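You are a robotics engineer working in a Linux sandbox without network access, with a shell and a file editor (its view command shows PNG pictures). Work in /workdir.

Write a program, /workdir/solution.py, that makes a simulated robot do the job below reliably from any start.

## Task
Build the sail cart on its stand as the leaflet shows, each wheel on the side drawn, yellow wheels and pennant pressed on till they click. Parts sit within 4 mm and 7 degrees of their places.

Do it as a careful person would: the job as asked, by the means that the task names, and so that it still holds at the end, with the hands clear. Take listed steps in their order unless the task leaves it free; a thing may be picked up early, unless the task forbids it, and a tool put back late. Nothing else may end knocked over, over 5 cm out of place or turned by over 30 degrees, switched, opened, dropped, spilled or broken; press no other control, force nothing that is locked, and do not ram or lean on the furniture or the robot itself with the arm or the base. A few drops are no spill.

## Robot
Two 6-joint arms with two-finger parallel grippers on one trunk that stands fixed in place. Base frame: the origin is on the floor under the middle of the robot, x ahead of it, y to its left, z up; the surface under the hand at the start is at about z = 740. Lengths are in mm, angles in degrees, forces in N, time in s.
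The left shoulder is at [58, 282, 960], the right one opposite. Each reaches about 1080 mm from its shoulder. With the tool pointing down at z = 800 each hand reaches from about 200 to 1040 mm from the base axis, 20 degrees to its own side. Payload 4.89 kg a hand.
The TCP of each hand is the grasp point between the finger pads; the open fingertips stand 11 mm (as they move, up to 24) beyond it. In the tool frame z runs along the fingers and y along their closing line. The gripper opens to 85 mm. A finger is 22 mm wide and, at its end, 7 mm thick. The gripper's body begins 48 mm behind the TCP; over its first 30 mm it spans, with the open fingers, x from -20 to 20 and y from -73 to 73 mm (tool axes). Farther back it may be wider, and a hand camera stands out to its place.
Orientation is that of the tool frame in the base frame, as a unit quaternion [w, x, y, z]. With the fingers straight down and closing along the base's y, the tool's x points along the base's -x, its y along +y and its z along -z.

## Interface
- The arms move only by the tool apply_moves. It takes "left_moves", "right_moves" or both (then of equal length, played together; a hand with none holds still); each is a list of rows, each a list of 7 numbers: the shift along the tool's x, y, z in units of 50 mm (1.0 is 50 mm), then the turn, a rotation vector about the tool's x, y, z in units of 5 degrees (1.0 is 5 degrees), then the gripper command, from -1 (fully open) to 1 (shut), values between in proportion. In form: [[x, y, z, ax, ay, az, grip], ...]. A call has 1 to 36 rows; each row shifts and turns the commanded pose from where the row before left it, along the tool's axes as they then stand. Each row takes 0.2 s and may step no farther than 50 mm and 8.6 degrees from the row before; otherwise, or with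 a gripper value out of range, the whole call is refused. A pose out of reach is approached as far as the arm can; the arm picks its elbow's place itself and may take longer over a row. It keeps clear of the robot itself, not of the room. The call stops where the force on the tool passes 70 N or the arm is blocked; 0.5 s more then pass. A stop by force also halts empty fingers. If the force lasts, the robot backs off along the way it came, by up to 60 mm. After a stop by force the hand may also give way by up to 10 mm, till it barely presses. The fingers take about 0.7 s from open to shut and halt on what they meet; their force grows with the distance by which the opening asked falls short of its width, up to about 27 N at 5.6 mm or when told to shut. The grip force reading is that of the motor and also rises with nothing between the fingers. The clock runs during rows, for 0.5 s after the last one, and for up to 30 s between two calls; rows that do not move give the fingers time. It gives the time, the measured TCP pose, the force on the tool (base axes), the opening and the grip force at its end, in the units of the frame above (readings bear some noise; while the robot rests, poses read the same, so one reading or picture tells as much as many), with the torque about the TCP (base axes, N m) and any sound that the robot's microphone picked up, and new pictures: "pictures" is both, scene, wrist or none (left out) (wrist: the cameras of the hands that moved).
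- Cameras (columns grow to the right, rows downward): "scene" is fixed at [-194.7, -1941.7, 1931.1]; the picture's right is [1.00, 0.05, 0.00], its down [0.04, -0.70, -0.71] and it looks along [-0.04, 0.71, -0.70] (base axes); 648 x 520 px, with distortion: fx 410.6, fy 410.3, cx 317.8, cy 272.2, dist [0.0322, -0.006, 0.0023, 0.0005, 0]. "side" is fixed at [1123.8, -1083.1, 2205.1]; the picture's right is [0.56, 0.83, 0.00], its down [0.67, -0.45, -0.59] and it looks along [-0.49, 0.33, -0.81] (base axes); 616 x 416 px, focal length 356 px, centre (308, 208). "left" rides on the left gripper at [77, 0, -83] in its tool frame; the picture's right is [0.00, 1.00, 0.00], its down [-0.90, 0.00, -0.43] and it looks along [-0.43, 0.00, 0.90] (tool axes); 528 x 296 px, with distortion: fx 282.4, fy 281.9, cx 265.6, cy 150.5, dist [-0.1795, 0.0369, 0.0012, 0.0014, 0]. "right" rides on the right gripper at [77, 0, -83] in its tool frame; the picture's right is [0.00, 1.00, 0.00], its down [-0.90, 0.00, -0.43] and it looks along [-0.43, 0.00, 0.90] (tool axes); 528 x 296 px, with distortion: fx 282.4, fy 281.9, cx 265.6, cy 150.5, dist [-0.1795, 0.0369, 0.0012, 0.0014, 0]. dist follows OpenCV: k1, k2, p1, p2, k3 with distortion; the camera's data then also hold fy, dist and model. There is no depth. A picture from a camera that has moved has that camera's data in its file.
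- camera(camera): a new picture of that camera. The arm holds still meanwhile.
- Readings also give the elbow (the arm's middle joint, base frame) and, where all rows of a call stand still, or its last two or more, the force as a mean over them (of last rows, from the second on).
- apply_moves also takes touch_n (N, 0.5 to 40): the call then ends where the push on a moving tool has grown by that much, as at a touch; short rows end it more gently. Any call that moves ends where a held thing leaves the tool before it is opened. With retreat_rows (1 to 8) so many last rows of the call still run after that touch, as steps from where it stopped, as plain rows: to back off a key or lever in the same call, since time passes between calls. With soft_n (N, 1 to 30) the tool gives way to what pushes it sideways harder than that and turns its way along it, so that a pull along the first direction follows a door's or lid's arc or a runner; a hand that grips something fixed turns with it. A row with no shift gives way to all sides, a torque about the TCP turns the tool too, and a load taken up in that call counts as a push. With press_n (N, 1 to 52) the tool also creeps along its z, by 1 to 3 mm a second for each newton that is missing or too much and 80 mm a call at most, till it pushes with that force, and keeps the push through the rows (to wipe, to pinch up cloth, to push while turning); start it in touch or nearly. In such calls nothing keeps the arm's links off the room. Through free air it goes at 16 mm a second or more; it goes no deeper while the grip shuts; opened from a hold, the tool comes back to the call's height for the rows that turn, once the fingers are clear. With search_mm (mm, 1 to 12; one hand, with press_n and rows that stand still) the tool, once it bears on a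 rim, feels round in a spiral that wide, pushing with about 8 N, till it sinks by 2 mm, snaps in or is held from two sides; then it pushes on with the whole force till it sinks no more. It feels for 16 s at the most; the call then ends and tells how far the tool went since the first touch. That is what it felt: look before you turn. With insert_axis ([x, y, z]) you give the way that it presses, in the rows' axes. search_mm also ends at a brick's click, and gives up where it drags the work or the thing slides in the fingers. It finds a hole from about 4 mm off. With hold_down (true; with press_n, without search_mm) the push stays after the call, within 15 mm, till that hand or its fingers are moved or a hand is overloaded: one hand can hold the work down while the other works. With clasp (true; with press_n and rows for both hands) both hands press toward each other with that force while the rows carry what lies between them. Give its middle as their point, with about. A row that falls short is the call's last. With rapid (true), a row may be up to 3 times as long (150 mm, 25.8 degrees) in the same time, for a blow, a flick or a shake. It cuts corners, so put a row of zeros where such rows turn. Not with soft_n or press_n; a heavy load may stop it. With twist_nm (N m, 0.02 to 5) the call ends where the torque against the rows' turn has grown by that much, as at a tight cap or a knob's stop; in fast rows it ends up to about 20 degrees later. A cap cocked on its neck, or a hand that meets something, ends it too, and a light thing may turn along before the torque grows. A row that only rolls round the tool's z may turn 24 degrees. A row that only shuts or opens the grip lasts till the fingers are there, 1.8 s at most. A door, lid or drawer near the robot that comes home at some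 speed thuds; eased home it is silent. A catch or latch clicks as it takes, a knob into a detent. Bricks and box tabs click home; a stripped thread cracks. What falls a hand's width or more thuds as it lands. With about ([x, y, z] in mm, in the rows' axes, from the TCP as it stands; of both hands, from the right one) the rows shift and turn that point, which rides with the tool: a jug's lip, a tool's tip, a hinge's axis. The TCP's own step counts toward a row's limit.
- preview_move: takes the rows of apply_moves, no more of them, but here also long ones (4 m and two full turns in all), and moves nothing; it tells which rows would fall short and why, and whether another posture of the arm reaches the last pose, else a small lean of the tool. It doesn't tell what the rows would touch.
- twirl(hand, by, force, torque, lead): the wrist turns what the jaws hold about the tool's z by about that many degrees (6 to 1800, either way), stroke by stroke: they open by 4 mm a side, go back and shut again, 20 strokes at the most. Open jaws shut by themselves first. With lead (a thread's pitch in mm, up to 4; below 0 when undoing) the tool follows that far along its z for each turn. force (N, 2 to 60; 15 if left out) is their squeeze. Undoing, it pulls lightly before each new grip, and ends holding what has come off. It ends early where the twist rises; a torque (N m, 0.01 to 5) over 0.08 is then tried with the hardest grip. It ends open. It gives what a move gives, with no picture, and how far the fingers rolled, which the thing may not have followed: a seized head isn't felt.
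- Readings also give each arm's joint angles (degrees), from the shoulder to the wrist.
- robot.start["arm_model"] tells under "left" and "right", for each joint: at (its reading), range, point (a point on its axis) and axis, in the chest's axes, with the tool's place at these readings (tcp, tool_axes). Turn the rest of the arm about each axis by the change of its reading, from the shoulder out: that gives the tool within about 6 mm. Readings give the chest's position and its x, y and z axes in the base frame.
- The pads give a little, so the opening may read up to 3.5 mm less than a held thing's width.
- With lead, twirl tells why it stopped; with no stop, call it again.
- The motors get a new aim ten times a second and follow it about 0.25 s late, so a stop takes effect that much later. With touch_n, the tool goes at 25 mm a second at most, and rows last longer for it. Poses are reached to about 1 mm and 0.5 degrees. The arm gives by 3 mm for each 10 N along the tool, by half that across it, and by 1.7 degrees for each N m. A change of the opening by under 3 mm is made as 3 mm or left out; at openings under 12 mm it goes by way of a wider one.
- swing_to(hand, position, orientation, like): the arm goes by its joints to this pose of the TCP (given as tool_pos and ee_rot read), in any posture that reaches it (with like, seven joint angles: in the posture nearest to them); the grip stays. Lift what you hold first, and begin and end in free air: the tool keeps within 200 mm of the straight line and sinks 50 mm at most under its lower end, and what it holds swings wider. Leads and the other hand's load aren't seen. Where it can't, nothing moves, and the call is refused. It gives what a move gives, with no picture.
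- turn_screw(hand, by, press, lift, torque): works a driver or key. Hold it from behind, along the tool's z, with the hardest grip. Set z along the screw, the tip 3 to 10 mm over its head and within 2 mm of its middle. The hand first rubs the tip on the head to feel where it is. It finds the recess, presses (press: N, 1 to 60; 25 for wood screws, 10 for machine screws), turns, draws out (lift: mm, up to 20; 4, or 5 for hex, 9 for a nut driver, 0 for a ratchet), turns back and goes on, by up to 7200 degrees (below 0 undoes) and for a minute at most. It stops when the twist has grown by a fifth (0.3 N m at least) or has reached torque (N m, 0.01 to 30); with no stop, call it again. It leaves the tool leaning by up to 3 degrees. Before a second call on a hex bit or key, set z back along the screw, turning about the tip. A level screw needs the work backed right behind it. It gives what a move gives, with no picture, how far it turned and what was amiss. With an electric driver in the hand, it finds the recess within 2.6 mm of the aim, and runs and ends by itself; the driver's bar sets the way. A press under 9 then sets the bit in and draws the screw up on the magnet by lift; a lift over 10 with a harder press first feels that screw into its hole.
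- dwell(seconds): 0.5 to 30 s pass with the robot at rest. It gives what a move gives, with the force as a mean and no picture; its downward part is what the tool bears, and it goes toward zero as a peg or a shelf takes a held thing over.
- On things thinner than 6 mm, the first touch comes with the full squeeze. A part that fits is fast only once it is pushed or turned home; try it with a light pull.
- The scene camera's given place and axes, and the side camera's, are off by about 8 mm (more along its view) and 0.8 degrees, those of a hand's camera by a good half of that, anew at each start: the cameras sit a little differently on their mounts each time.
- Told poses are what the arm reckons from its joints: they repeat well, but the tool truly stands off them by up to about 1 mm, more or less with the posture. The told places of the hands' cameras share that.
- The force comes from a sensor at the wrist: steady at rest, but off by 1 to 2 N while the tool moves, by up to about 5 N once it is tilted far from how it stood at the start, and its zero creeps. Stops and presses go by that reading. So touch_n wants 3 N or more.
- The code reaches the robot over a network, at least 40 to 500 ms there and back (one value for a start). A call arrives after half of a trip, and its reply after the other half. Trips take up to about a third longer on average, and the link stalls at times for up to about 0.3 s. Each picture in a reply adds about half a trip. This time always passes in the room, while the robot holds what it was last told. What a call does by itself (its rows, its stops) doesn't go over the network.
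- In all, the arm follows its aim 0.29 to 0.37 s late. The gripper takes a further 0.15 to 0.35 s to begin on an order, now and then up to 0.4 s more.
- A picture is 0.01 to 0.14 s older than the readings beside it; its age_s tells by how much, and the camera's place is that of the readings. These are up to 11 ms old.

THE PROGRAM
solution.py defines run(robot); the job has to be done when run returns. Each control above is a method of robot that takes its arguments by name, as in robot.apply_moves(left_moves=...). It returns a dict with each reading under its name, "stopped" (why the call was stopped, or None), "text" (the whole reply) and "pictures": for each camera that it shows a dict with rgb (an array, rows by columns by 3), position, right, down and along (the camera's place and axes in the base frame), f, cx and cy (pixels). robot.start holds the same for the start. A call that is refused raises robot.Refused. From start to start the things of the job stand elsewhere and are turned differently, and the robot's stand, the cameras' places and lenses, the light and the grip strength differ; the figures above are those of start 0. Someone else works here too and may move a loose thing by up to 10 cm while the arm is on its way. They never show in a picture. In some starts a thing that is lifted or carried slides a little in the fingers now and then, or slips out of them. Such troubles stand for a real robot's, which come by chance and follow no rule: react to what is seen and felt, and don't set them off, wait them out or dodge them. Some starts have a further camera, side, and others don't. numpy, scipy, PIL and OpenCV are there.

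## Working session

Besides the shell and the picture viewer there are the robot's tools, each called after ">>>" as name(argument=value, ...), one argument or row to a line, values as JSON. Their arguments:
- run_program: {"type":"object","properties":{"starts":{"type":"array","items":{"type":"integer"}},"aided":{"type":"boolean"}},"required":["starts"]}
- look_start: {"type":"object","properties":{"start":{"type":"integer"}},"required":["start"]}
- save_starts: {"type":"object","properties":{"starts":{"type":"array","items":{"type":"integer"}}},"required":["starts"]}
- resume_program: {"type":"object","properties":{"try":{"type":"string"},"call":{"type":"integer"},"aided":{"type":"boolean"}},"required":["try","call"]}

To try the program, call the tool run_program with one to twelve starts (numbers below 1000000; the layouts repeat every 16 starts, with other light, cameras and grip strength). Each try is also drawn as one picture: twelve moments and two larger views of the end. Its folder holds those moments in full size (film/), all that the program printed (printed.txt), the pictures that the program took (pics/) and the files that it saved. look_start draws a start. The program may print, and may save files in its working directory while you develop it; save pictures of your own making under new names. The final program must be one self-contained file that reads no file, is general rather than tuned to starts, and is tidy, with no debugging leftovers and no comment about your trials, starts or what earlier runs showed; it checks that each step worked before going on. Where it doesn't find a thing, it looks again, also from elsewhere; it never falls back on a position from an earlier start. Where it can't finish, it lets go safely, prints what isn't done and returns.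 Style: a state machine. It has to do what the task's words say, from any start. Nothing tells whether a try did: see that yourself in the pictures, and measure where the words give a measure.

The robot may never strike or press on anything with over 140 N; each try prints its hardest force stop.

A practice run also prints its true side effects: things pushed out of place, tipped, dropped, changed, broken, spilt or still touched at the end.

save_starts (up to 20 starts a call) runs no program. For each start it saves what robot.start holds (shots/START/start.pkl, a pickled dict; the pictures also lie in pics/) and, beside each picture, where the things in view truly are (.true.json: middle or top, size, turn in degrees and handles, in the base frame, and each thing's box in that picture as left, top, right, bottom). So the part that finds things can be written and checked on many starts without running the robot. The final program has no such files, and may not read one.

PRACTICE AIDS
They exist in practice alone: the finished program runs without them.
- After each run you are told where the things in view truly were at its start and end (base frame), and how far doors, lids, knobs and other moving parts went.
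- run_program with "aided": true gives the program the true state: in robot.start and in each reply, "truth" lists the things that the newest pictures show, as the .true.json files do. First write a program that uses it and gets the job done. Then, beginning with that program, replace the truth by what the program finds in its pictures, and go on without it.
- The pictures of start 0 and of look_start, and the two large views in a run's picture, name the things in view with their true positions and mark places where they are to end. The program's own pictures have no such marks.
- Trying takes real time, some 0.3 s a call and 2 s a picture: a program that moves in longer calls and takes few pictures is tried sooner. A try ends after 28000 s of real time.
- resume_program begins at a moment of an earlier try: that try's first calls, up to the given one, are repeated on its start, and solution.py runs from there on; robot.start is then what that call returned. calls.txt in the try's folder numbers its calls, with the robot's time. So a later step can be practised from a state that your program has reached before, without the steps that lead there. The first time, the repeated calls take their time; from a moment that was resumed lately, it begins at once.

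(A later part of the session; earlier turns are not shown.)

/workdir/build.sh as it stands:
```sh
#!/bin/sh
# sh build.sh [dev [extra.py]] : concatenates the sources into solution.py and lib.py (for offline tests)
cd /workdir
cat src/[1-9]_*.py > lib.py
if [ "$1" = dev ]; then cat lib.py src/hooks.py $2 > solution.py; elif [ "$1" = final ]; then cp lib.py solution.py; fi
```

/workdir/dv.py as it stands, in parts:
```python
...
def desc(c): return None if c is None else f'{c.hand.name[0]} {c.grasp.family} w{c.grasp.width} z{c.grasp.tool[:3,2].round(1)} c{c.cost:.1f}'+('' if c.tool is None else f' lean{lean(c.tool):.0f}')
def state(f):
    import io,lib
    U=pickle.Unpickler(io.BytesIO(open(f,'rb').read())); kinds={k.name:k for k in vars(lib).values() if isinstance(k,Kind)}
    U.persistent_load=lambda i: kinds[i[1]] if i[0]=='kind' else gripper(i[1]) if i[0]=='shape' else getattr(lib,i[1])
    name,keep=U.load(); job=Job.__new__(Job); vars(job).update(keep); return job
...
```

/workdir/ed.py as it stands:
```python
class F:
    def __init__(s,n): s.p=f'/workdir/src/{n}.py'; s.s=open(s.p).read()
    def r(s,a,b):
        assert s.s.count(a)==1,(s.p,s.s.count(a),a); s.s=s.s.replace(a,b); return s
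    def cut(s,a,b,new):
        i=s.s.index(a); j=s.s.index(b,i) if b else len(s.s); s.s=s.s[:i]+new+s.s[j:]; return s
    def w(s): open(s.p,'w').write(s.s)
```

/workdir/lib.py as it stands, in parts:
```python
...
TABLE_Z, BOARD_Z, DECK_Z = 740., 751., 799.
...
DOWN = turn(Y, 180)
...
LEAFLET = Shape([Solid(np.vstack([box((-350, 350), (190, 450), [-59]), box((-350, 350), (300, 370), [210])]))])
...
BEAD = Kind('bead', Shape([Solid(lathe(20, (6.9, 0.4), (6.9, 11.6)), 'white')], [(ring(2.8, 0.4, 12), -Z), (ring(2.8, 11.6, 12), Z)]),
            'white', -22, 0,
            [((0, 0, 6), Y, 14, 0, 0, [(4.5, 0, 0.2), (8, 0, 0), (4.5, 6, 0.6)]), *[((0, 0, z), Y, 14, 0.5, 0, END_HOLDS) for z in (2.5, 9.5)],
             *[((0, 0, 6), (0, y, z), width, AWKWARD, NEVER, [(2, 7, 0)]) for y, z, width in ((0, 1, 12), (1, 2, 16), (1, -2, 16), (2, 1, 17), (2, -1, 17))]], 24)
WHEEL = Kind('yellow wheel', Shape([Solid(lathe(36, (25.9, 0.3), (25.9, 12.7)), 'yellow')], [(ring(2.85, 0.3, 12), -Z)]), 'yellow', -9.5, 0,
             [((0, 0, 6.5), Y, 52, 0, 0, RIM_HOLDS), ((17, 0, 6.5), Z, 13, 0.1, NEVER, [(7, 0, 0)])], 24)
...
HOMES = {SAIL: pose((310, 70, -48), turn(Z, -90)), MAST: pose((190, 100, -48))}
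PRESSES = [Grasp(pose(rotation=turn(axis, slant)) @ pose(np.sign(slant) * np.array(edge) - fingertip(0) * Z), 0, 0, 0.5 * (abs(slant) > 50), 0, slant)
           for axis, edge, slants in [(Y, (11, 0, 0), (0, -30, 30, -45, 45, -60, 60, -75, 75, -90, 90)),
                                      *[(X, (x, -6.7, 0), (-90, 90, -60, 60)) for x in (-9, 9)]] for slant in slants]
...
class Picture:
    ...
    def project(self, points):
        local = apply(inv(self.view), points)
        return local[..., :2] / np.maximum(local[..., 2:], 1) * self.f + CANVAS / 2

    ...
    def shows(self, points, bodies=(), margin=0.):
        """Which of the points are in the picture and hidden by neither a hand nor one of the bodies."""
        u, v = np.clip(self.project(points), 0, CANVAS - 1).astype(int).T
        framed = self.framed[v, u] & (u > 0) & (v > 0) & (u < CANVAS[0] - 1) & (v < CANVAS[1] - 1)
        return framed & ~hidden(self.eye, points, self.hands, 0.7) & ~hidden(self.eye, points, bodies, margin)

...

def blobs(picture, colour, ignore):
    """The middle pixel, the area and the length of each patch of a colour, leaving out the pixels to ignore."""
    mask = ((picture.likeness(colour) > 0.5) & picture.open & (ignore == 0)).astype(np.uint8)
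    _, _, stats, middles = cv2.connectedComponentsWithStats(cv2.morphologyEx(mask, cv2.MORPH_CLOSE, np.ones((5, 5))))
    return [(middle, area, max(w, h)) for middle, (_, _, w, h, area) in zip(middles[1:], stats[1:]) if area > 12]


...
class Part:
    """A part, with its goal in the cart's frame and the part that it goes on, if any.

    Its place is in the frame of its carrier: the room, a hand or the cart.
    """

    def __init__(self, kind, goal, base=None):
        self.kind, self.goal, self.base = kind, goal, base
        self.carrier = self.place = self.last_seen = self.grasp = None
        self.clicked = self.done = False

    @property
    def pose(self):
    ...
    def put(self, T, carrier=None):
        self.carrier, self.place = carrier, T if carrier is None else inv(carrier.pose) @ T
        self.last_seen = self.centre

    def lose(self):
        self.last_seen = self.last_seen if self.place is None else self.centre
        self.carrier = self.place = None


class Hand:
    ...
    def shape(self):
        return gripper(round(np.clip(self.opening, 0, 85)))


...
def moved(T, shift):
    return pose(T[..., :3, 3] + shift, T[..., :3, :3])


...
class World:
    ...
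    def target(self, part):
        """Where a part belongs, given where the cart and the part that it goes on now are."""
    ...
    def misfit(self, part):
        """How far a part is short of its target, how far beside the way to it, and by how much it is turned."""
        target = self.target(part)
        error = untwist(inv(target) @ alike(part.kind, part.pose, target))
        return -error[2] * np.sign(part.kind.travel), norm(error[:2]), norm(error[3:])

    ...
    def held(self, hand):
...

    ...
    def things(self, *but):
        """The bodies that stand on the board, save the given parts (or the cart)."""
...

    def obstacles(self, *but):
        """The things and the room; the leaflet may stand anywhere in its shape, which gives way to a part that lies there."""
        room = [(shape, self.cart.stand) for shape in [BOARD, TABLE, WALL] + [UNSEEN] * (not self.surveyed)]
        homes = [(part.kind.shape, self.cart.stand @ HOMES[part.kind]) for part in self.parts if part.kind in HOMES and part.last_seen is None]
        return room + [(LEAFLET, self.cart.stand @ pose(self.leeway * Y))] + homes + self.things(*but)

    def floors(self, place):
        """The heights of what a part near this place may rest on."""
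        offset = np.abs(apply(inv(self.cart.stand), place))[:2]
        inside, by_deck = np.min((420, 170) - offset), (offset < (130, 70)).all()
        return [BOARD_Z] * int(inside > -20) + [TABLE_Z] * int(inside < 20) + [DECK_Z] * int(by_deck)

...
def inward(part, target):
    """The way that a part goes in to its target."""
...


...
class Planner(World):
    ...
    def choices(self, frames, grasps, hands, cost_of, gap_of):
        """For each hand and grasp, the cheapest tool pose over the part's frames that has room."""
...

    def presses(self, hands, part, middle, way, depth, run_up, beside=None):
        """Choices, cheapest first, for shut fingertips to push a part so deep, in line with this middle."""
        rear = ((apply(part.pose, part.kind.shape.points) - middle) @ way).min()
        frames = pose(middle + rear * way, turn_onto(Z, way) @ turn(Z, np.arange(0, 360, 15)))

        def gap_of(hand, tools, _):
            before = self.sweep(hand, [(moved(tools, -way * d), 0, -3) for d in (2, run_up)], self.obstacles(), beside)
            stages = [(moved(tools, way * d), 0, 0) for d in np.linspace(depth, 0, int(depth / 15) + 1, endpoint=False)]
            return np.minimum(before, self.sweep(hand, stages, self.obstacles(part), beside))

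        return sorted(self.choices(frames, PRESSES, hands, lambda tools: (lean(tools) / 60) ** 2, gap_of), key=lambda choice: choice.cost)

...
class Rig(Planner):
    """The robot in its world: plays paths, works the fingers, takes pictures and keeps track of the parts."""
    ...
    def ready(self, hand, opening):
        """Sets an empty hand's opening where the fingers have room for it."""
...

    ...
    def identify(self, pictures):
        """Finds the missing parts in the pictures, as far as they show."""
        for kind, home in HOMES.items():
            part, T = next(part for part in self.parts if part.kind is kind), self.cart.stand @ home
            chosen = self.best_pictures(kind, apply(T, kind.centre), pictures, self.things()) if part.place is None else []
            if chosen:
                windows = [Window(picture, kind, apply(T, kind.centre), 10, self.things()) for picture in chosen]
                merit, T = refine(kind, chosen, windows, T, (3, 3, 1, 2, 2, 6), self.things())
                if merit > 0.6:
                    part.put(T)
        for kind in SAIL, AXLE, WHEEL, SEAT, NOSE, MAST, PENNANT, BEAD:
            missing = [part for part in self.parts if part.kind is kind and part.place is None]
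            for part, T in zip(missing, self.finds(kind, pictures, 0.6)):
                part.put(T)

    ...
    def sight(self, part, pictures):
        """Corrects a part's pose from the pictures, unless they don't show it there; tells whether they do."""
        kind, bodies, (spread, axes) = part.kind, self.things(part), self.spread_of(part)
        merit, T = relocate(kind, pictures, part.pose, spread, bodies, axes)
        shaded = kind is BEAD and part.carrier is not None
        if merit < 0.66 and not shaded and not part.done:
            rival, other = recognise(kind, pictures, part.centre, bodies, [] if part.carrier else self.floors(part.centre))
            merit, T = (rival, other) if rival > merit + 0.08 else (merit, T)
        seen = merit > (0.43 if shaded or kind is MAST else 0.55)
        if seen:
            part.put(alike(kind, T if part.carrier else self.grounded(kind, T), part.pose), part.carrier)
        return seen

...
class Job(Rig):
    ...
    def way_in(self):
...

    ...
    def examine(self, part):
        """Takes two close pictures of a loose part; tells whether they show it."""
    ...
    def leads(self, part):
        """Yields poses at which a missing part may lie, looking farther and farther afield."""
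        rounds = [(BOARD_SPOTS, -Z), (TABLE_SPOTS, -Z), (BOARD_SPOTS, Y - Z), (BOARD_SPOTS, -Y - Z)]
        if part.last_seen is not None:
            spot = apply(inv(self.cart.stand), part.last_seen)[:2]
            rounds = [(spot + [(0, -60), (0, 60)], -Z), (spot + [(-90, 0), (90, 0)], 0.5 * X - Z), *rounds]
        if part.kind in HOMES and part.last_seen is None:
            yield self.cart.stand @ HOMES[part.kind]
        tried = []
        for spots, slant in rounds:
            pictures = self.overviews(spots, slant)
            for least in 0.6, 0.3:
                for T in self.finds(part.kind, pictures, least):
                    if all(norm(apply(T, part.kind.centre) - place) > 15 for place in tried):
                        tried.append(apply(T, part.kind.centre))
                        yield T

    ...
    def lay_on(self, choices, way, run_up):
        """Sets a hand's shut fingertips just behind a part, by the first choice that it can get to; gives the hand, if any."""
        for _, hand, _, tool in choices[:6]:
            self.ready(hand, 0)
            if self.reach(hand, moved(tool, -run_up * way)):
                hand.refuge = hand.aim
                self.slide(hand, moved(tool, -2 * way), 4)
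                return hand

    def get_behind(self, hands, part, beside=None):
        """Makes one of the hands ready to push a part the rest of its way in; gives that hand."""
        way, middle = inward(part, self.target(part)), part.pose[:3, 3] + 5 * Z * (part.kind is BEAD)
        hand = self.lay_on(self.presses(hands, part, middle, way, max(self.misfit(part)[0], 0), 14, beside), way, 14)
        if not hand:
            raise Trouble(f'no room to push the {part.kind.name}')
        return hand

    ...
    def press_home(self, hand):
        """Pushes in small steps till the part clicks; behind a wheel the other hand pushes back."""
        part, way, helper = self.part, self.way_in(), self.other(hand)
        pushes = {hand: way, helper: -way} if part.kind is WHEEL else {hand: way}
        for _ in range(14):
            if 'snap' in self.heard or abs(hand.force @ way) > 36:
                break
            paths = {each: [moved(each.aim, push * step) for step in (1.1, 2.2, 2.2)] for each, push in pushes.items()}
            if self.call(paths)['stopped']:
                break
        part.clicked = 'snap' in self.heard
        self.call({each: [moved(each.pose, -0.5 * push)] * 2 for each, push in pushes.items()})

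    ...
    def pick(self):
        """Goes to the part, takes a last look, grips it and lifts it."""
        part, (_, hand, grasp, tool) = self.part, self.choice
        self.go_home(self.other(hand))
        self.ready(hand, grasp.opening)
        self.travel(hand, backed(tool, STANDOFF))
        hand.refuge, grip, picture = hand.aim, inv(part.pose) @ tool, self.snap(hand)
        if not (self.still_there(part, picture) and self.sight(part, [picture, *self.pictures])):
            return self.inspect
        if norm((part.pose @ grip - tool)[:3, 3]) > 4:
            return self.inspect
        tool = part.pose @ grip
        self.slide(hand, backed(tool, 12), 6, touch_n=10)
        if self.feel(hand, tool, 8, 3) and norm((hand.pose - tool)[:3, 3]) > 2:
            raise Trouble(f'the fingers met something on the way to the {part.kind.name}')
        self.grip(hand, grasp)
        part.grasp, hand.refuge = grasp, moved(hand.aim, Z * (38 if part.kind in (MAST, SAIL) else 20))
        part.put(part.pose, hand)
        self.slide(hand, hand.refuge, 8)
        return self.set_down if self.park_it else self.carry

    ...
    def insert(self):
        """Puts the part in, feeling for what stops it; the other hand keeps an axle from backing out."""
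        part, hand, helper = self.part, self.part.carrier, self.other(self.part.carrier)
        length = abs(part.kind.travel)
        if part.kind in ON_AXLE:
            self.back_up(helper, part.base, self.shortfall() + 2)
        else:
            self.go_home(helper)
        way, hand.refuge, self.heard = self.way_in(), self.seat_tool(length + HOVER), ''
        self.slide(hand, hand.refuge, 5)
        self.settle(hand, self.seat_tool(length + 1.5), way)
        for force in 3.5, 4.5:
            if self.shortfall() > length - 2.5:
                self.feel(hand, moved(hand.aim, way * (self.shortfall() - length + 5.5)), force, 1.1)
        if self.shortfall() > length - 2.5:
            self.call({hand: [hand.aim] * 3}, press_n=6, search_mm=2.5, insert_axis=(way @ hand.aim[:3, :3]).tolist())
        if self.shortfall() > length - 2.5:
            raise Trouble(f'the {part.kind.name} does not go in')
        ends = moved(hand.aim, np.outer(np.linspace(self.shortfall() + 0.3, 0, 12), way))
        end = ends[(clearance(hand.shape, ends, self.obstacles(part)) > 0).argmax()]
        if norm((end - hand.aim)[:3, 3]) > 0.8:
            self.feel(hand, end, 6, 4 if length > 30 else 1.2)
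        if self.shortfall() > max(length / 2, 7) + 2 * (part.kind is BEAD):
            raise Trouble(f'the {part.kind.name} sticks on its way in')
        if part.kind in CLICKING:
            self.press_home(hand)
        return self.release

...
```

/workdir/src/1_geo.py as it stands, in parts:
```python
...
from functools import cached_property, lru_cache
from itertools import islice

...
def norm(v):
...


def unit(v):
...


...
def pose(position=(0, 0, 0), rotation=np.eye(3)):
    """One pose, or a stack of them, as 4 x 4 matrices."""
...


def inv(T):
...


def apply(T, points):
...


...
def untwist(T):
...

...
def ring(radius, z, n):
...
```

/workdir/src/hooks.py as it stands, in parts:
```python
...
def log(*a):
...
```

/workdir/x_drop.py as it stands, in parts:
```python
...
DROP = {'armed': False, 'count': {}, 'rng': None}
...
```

```bash
cd /workdir; cat > e.py <<'E'
from ed import F
F('4_vision').r('''def blobs(picture''','''def hole_votes(pictures, T, bodies):
    """How many more pictures speak for a yellow wheel's blind hole being on the side that its pose says, than against it."""
    votes = 0
    for picture, (z, side) in product(pictures, [(0.3, -1), (12.7, 1)]):
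        points = apply(T, np.vstack([ring(radius, z, 8) for radius in (0, 1, 2, 7)]))
        if unit(picture.eye - points[0]) @ T[:3, 2] * side > 0.4 and picture.shows(points, bodies).all():
            u, v = np.rint(picture.project(points)).astype(int).T
            light = picture.rgb[v, u, 0]
            votes += side * np.sign(light[:24].min() - 0.8 * np.median(light[24:]))
    return votes


def blobs(picture''').w()
F('1_geo').r('from itertools import islice','from itertools import islice, product').w()
F('7_rig').r('''        if seen:
            part.put(alike''','''        if seen and kind is WHEEL and part.carrier is not self.cart and hole_votes(pictures, T, bodies) < 0:
            T = T @ pose(13 * Z, DOWN)
        if seen:
            part.put(alike''').w()
F('5_world').r('''    Its place is in the frame of its carrier: the room, a hand or the cart.
''','''    Its place is in the frame of its carrier: the room, a hand or the cart. While it is lost, last_seen is its last known pose.
''').r('''        self.last_seen = self.centre

''','''        self.last_seen = None

''').r('''self.last_seen if self.place is None else self.centre''','''self.pose if self.last_seen is None else self.last_seen''').r('''        homes = [(part.kind.shape, self.cart.stand @ HOMES[part.kind]) for part in self.parts if part.kind in HOMES and part.last_seen is None]
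        return room + [(LEAFLET, self.cart.stand @ pose(self.leeway * Y))] + homes + self.things(*but)
''','''        unsure = [part for part in self.parts if part.kind in HOMES and (part.place is None or part.last_seen is not None)]
        haunts = [(part.kind.shape, self.haunt(part)) for part in unsure]
        return room + [(LEAFLET, self.cart.stand @ pose(self.leeway * Y))] + haunts + self.things(*but)

    def haunt(self, part):
        """Where a missing mast or sail may stand: in its holder, or beneath where it was last seen."""
        T = self.cart.stand @ HOMES[part.kind] if part.last_seen is None else part.last_seen
        return moved(T, Z * (BOARD_Z - apply(T, part.kind.shape.points)[:, 2].min()))
''').w()
F('6_grasp').r('''run_up, beside=None):
        """Choices, cheapest first, for shut fingertips to push a part so deep, in line with this middle."""''','''run_up, beside=None, opening=0):
        """Choices, cheapest first, for the fingertips to push a part so deep, in line with this middle."""''').r(
'''(moved(tools, -way * d), 0, -3)''','''(moved(tools, -way * d), opening, -3)''').r('''(moved(tools, way * d), 0, 0) for d in np.linspace(depth''','''(moved(tools, way * d), opening, 0) for d in np.linspace(depth''').r(
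'''        return sorted(self.choices(frames, PRESSES, hands,''','''        grasps = [grasp._replace(opening=opening) for grasp in PRESSES]
        return sorted(self.choices(frames, grasps, hands,''').w()
F('8_job').r('''            spot = apply(inv(self.cart.stand), part.last_seen)[:2]''','''            spot = apply(inv(self.cart.stand) @ part.last_seen, part.kind.centre)[:2]''').r('''        if part.kind in HOMES and part.last_seen is None:
            yield self.cart.stand @ HOMES[part.kind]
''','''        if part.kind in HOMES:
            yield self.haunt(part)
''').r('''Sets a hand's shut fingertips just behind''','''Sets a hand's fingertips just behind''').r('''        for _, hand, _, tool in choices[:6]:
            self.ready(hand, 0)''','''        for _, hand, grasp, tool in choices[:6]:
            self.ready(hand, grasp.opening)''').r('''rest of its way in; gives that hand."""
        way, middle = inward(part, self.target(part)), part.pose[:3, 3] + 5 * Z * (part.kind is BEAD)
        hand = self.lay_on(self.presses(hands, part, middle, way, max(self.misfit(part)[0], 0), 14, beside), way, 14)
''','''rest of its way in, a bead with the rod between the fingers; gives that hand."""
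        way, depth, opening = inward(part, self.target(part)), max(self.misfit(part)[0], 0), 8 * (part.kind is BEAD)
        hand = self.lay_on(self.presses(hands, part, part.pose[:3, 3], way, depth, 14, beside, opening), way, 14)
''').r('''till the part clicks; behind''','''till the part clicks or gives way; behind''').r('''        for _ in range(14):
            if 'snap' in self.heard or abs(hand.force @ way) > 36:
''','''        starts = {each: each.pose for each in pushes}
        for _ in range(14):
            gone = max((each.pose - starts[each])[:3, 3] @ push for each, push in pushes.items())
            if 'snap' in self.heard or abs(hand.force @ way) > 36 or gone > 4.5:
''').r('''            part.put(T)
            if self.examine(part):
                return self.choose
            part.lose()
''','''            part.place = T
            if self.examine(part):
                return self.choose
            part.place = None
''').r('''        if norm((part.pose @ grip - tool)[:3, 3]) > 4:
''','''        change = untwist(inv(tool) @ part.pose @ grip)
        if norm(change[:3]) > 4 or norm(change[3:]) > 30:
''').r('''> max(length / 2, 7) + 2 * (part.kind is BEAD):''','''> {BEAD: 13, WHEEL: 2.5}.get(part.kind, max(length / 2, 7)):''').w()
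E
python3 e.py; grep -n "last_seen" src/*.py | grep -v hooks; sed -n 1,20p src/1_geo.py
```

```text
src/5_world.py:12:    Its place is in the frame of its carrier: the room, a hand or the cart. While it is lost, last_seen is its last known pose.
src/5_world.py:17:        self.carrier = self.place = self.last_seen = self.grasp = None
src/5_world.py:34:        self.last_seen = None
src/5_world.py:37:        self.last_seen = self.pose if self.last_seen is None else self.last_seen
src/5_world.py:202:        unsure = [part for part in self.parts if part.kind in HOMES and (part.place is None or part.last_seen is not None)]
src/5_world.py:208:        T = self.cart.stand @ HOMES[part.kind] if part.last_seen is None else part.last_seen
src/8_job.py:84:        if part.last_seen is not None:
src/8_job.py:85:            spot = apply(inv(self.cart.stand) @ part.last_seen, part.kind.centre)[:2]
"""Builds the sail cart as its leaflet shows: axles, beads, yellow wheels, seat, nose, mast, sail, pennant.

Every thing is modelled by convex pieces. The hand cameras are calibrated on the chassis, and the models are
fitted to the edges in their pictures. A planner picks grasps, hand-overs and paths that keep clear of the rest.
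The state machine at the end of the file runs the steps and checks each. Lengths are in mm, angles in degrees.
"""
from collections import namedtuple
from functools import cached_property, lru_cache
from itertools import islice, product

import cv2
import numpy as np
from scipy.spatial import ConvexHull
from scipy.spatial.transform import Rotation

# ---------------------------------------------------------------- geometry

X, Y, Z = np.eye(3)
```

```bash
cd /workdir; cat > e.py <<'E'
from ed import F
F('5_world').cut('''        """Where a missing mast or sail may stand''','''    def floors''','''        """Where a missing mast or sail may stand: in its holder, or beneath where it was last seen, on the cart or the board."""
        T, target = self.cart.stand @ HOMES[part.kind] if part.last_seen is None else part.last_seen, self.target(part)
        return target if norm((T - target)[:2, 3]) < 8 else moved(T, Z * (BOARD_Z - apply(T, part.kind.shape.points)[:, 2].min()))

''').w()
E
python3 e.py; cat >> x_drop.py <<'E'
_feel = Rig.feel


def feel(self, hand, goal, force, stride):
    part = self.held(hand)
    if part and part.kind is BEAD and force == 6 and DROP['rng'].random() < 0.6:
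        s = DROP['rng'].uniform(5, 12)
        log('INJECT short bead', round(s, 1))
        goal = moved(goal, -self.way_in() * s)
    return _feel(self, hand, goal, force, stride)


Rig.feel = feel
E
sh build.sh dev x_drop.py; cat > t29.py <<'E'
from dv import *
import sys
for f in sorted(glob.glob('runs/017_start*/s*_check.pkl')):
    j=state(f)
    if j.part.kind is not BEAD: continue
    for p in j.parts: p.last_seen=None
    for h in j.hands: h.pose=h.aim=h.home
    out=[]
    for s in 3,8,14:
        part=j.part; way=j.way_in(); part.put(moved(j.target(part),-way*s),j.cart)
        c=j.presses(j.hands,part,part.pose[:3,3],way,s,14,None,8)
        out.append(f'{len(c)} {desc(c[0]) if c else None}')
    print(f[5:],out)
E
python3 t29.py
```

```text
017_start27/s0293_check.pkl ['9 l -90 w0 z[-1.  0.  0.] c1.3 lean2', '9 l -90 w0 z[-1.  0.  0.] c1.3 lean2', '9 l -90 w0 z[-1.  0.  0.] c1.3 lean2']
017_start27/s0364_check.pkl ['10 l -90 w0 z[-1.  0.  0.] c1.3 lean1', '9 l -90 w0 z[-1.  0.  0.] c1.3 lean1', '9 l -90 w0 z[-1.  0.  0.] c1.3 lean1']
017_start30/s0411_check.pkl ['9 l -90 w0 z[-1.  0.  0.] c1.3 lean1', '9 l -90 w0 z[-1.  0.  0.] c1.3 lean1', '9 l -90 w0 z[-1.  0.  0.] c1.3 lean1']
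017_start30/s0646_check.pkl ['10 l -90 w0 z[-1.  0.  0.] c1.3 lean1', '9 l -90 w0 z[-1.  0.  0.] c1.3 lean1', '9 l -90 w0 z[-1.  0.  0.] c1.3 lean1']
017_start32/s0295_check.pkl ['8 l -90 w0 z[-1.  0.  0.] c1.3 lean1', '8 l -90 w0 z[-1.  0.  0.] c1.3 lean1', '8 l -90 w0 z[-1.  0.  0.] c1.3 lean1']
017_start32/s0348_check.pkl ['10 l -90 w0 z[-1.  0.  0.] c1.3 lean1', '9 l -90 w0 z[-1.  0.  0.] c1.3 lean1', '9 l -90 w0 z[-1.  0.  0.] c1.3 lean1']
017_start34/s0272_check.pkl ['8 l -90 w0 z[-1.  0.  0.] c1.3 lean2', '8 r -90 w0 z[-1.  0.  0.] c1.3 lean2', '6 r -90 w0 z[-1.  0.  0.] c1.3 lean2']
017_start34/s0335_check.pkl ['7 l -90 w0 z[-1.  0.  0.] c1.3 lean2', '7 l -90 w0 z[-1.  0.  0.] c1.3 lean2', '6 l -90 w0 z[-1.  0.  0.] c1.3 lean2']
017_start36/s0257_check.pkl ['12 l -90 w0 z[-1.  0.  0.] c1.3 lean2', '12 l -90 w0 z[-1.  0.  0.] c1.3 lean2', '12 l -90 w0 z[-1.  0.  0.] c1.3 lean2']
017_start36/s0330_check.pkl ['11 r 90 w0 z[1. 0. 0.] c1.3 lean2', '11 r 90 w0 z[1. 0. 0.] c1.3 lean2', '10 r 90 w0 z[1. 0. 0.] c1.3 lean2']
017_start37/s0292_check.pkl ['9 l -90 w0 z[-1.  0.  0.] c1.3 lean2', '8 l -90 w0 z[-1.  0.  0.] c1.3 lean2', '8 l -90 w0 z[-1.  0.  0.] c1.3 lean2']
017_start37/s0365_check.pkl ['10 l -90 w0 z[-1.  0.  0.] c1.3 lean1', '9 l -90 w0 z[-1.  0.  0.] c1.3 lean1', '9 l -90 w0 z[-1.  0.  0.] c1.3 lean1']
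017_start38/s0280_check.pkl ['9 l -90 w0 z[-1.  0.  0.] c1.3 lean2', '9 l -90 w0 z[-1.  0.  0.] c1.3 lean2', '9 l -90 w0 z[-1.  0.  0.] c1.3 lean2']
017_start38/s0349_check.pkl ['10 l -90 w0 z[-1.  0.  0.] c1.3 lean1', '9 l -90 w0 z[-1.  0.  0.] c1.3 lean1', '9 l -90 w0 z[-1.  0.  0.] c1.3 lean1']
017_start39/s0345_check.pkl ['12 l -90 w0 z[-1.  0.  0.] c1.3 lean2', '11 l -90 w0 z[-1.  0.  0.] c1.3 lean2', '11 l -90 w0 z[-1.  0.  0.] c1.3 lean2']
017_start39/s0396_check.pkl ['12 l -90 w0 z[-1.  0.  0.] c1.3 lean2', '11 l -90 w0 z[-1.  0.  0.] c1.3 lean2', '11 l -90 w0 z[-1.  0.  0.] c1.3 lean2']
017_start40/s0247_check.pkl ['10 l -90 w0 z[-1.  0.  0.] c1.3 lean1', '10 l -90 w0 z[-1.  0.  0.] c1.3 lean1', '10 l -90 w0 z[-1.  0.  0.] c1.3 lean1']
017_start40/s0338_check.pkl ['11 l -90 w0 z[-1.  0.  0.] c1.3 lean1', '11 l -90 w0 z[-1.  0.  0.] c1.3 lean1', '11 l -90 w0 z[-1.  0.  0.] c1.3 lean1']
017_start41/s0300_check.pkl ['8 l -90 w0 z[-1.  0.  0.] c1.3 lean1', '8 l -90 w0 z[-1.  0.  0.] c1.3 lean1', '8 l -90 w0 z[-1.  0.  0.] c1.3 lean1']
017_start41/s0372_check.pkl ['10 l -90 w0 z[-1.  0.  0.] c1.3 lean2', '7 l -90 w0 z[-1.  0.  0.] c1.3 lean2', '7 l -90 w0 z[-1.  0.  0.] c1.3 lean2']
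017_start43/s0275_check.pkl ['10 l -90 w0 z[-1.  0.  0.] c1.3 lean2', '9 l -90 w0 z[-1.  0.  0.] c1.3 lean2', '8 l -90 w0 z[-1.  0.  0.] c1.3 lean2']
017_start43/s0347_check.pkl ['10 l -90 w0 z[-1.  0.  0.] c1.3 lean2', '9 l -90 w0 z[-1.  0.  0.] c1.3 lean2', '9 l -90 w0 z[-1.  0.  0.] c1.3 lean2']
017_start44/s0244_check.pkl ['11 l -90 w0 z[-1.  0.  0.] c1.3 lean2', '10 l -90 w0 z[-1.  0.  0.] c1.3 lean2', '10 l -90 w0 z[-1.  0.  0.] c1.3 lean2']
017_start44/s0313_check.pkl ['11 l -90 w0 z[-1.  0.  0.] c1.3 lean2', '11 l -90 w0 z[-1.  0.  0.] c1.3 lean2', '11 l -90 w0 z[-1.  0.  0.] c1.3 lean2']
```

```bash
cd /workdir; cp -r src bak/src_019
```

```text
(no output)
```

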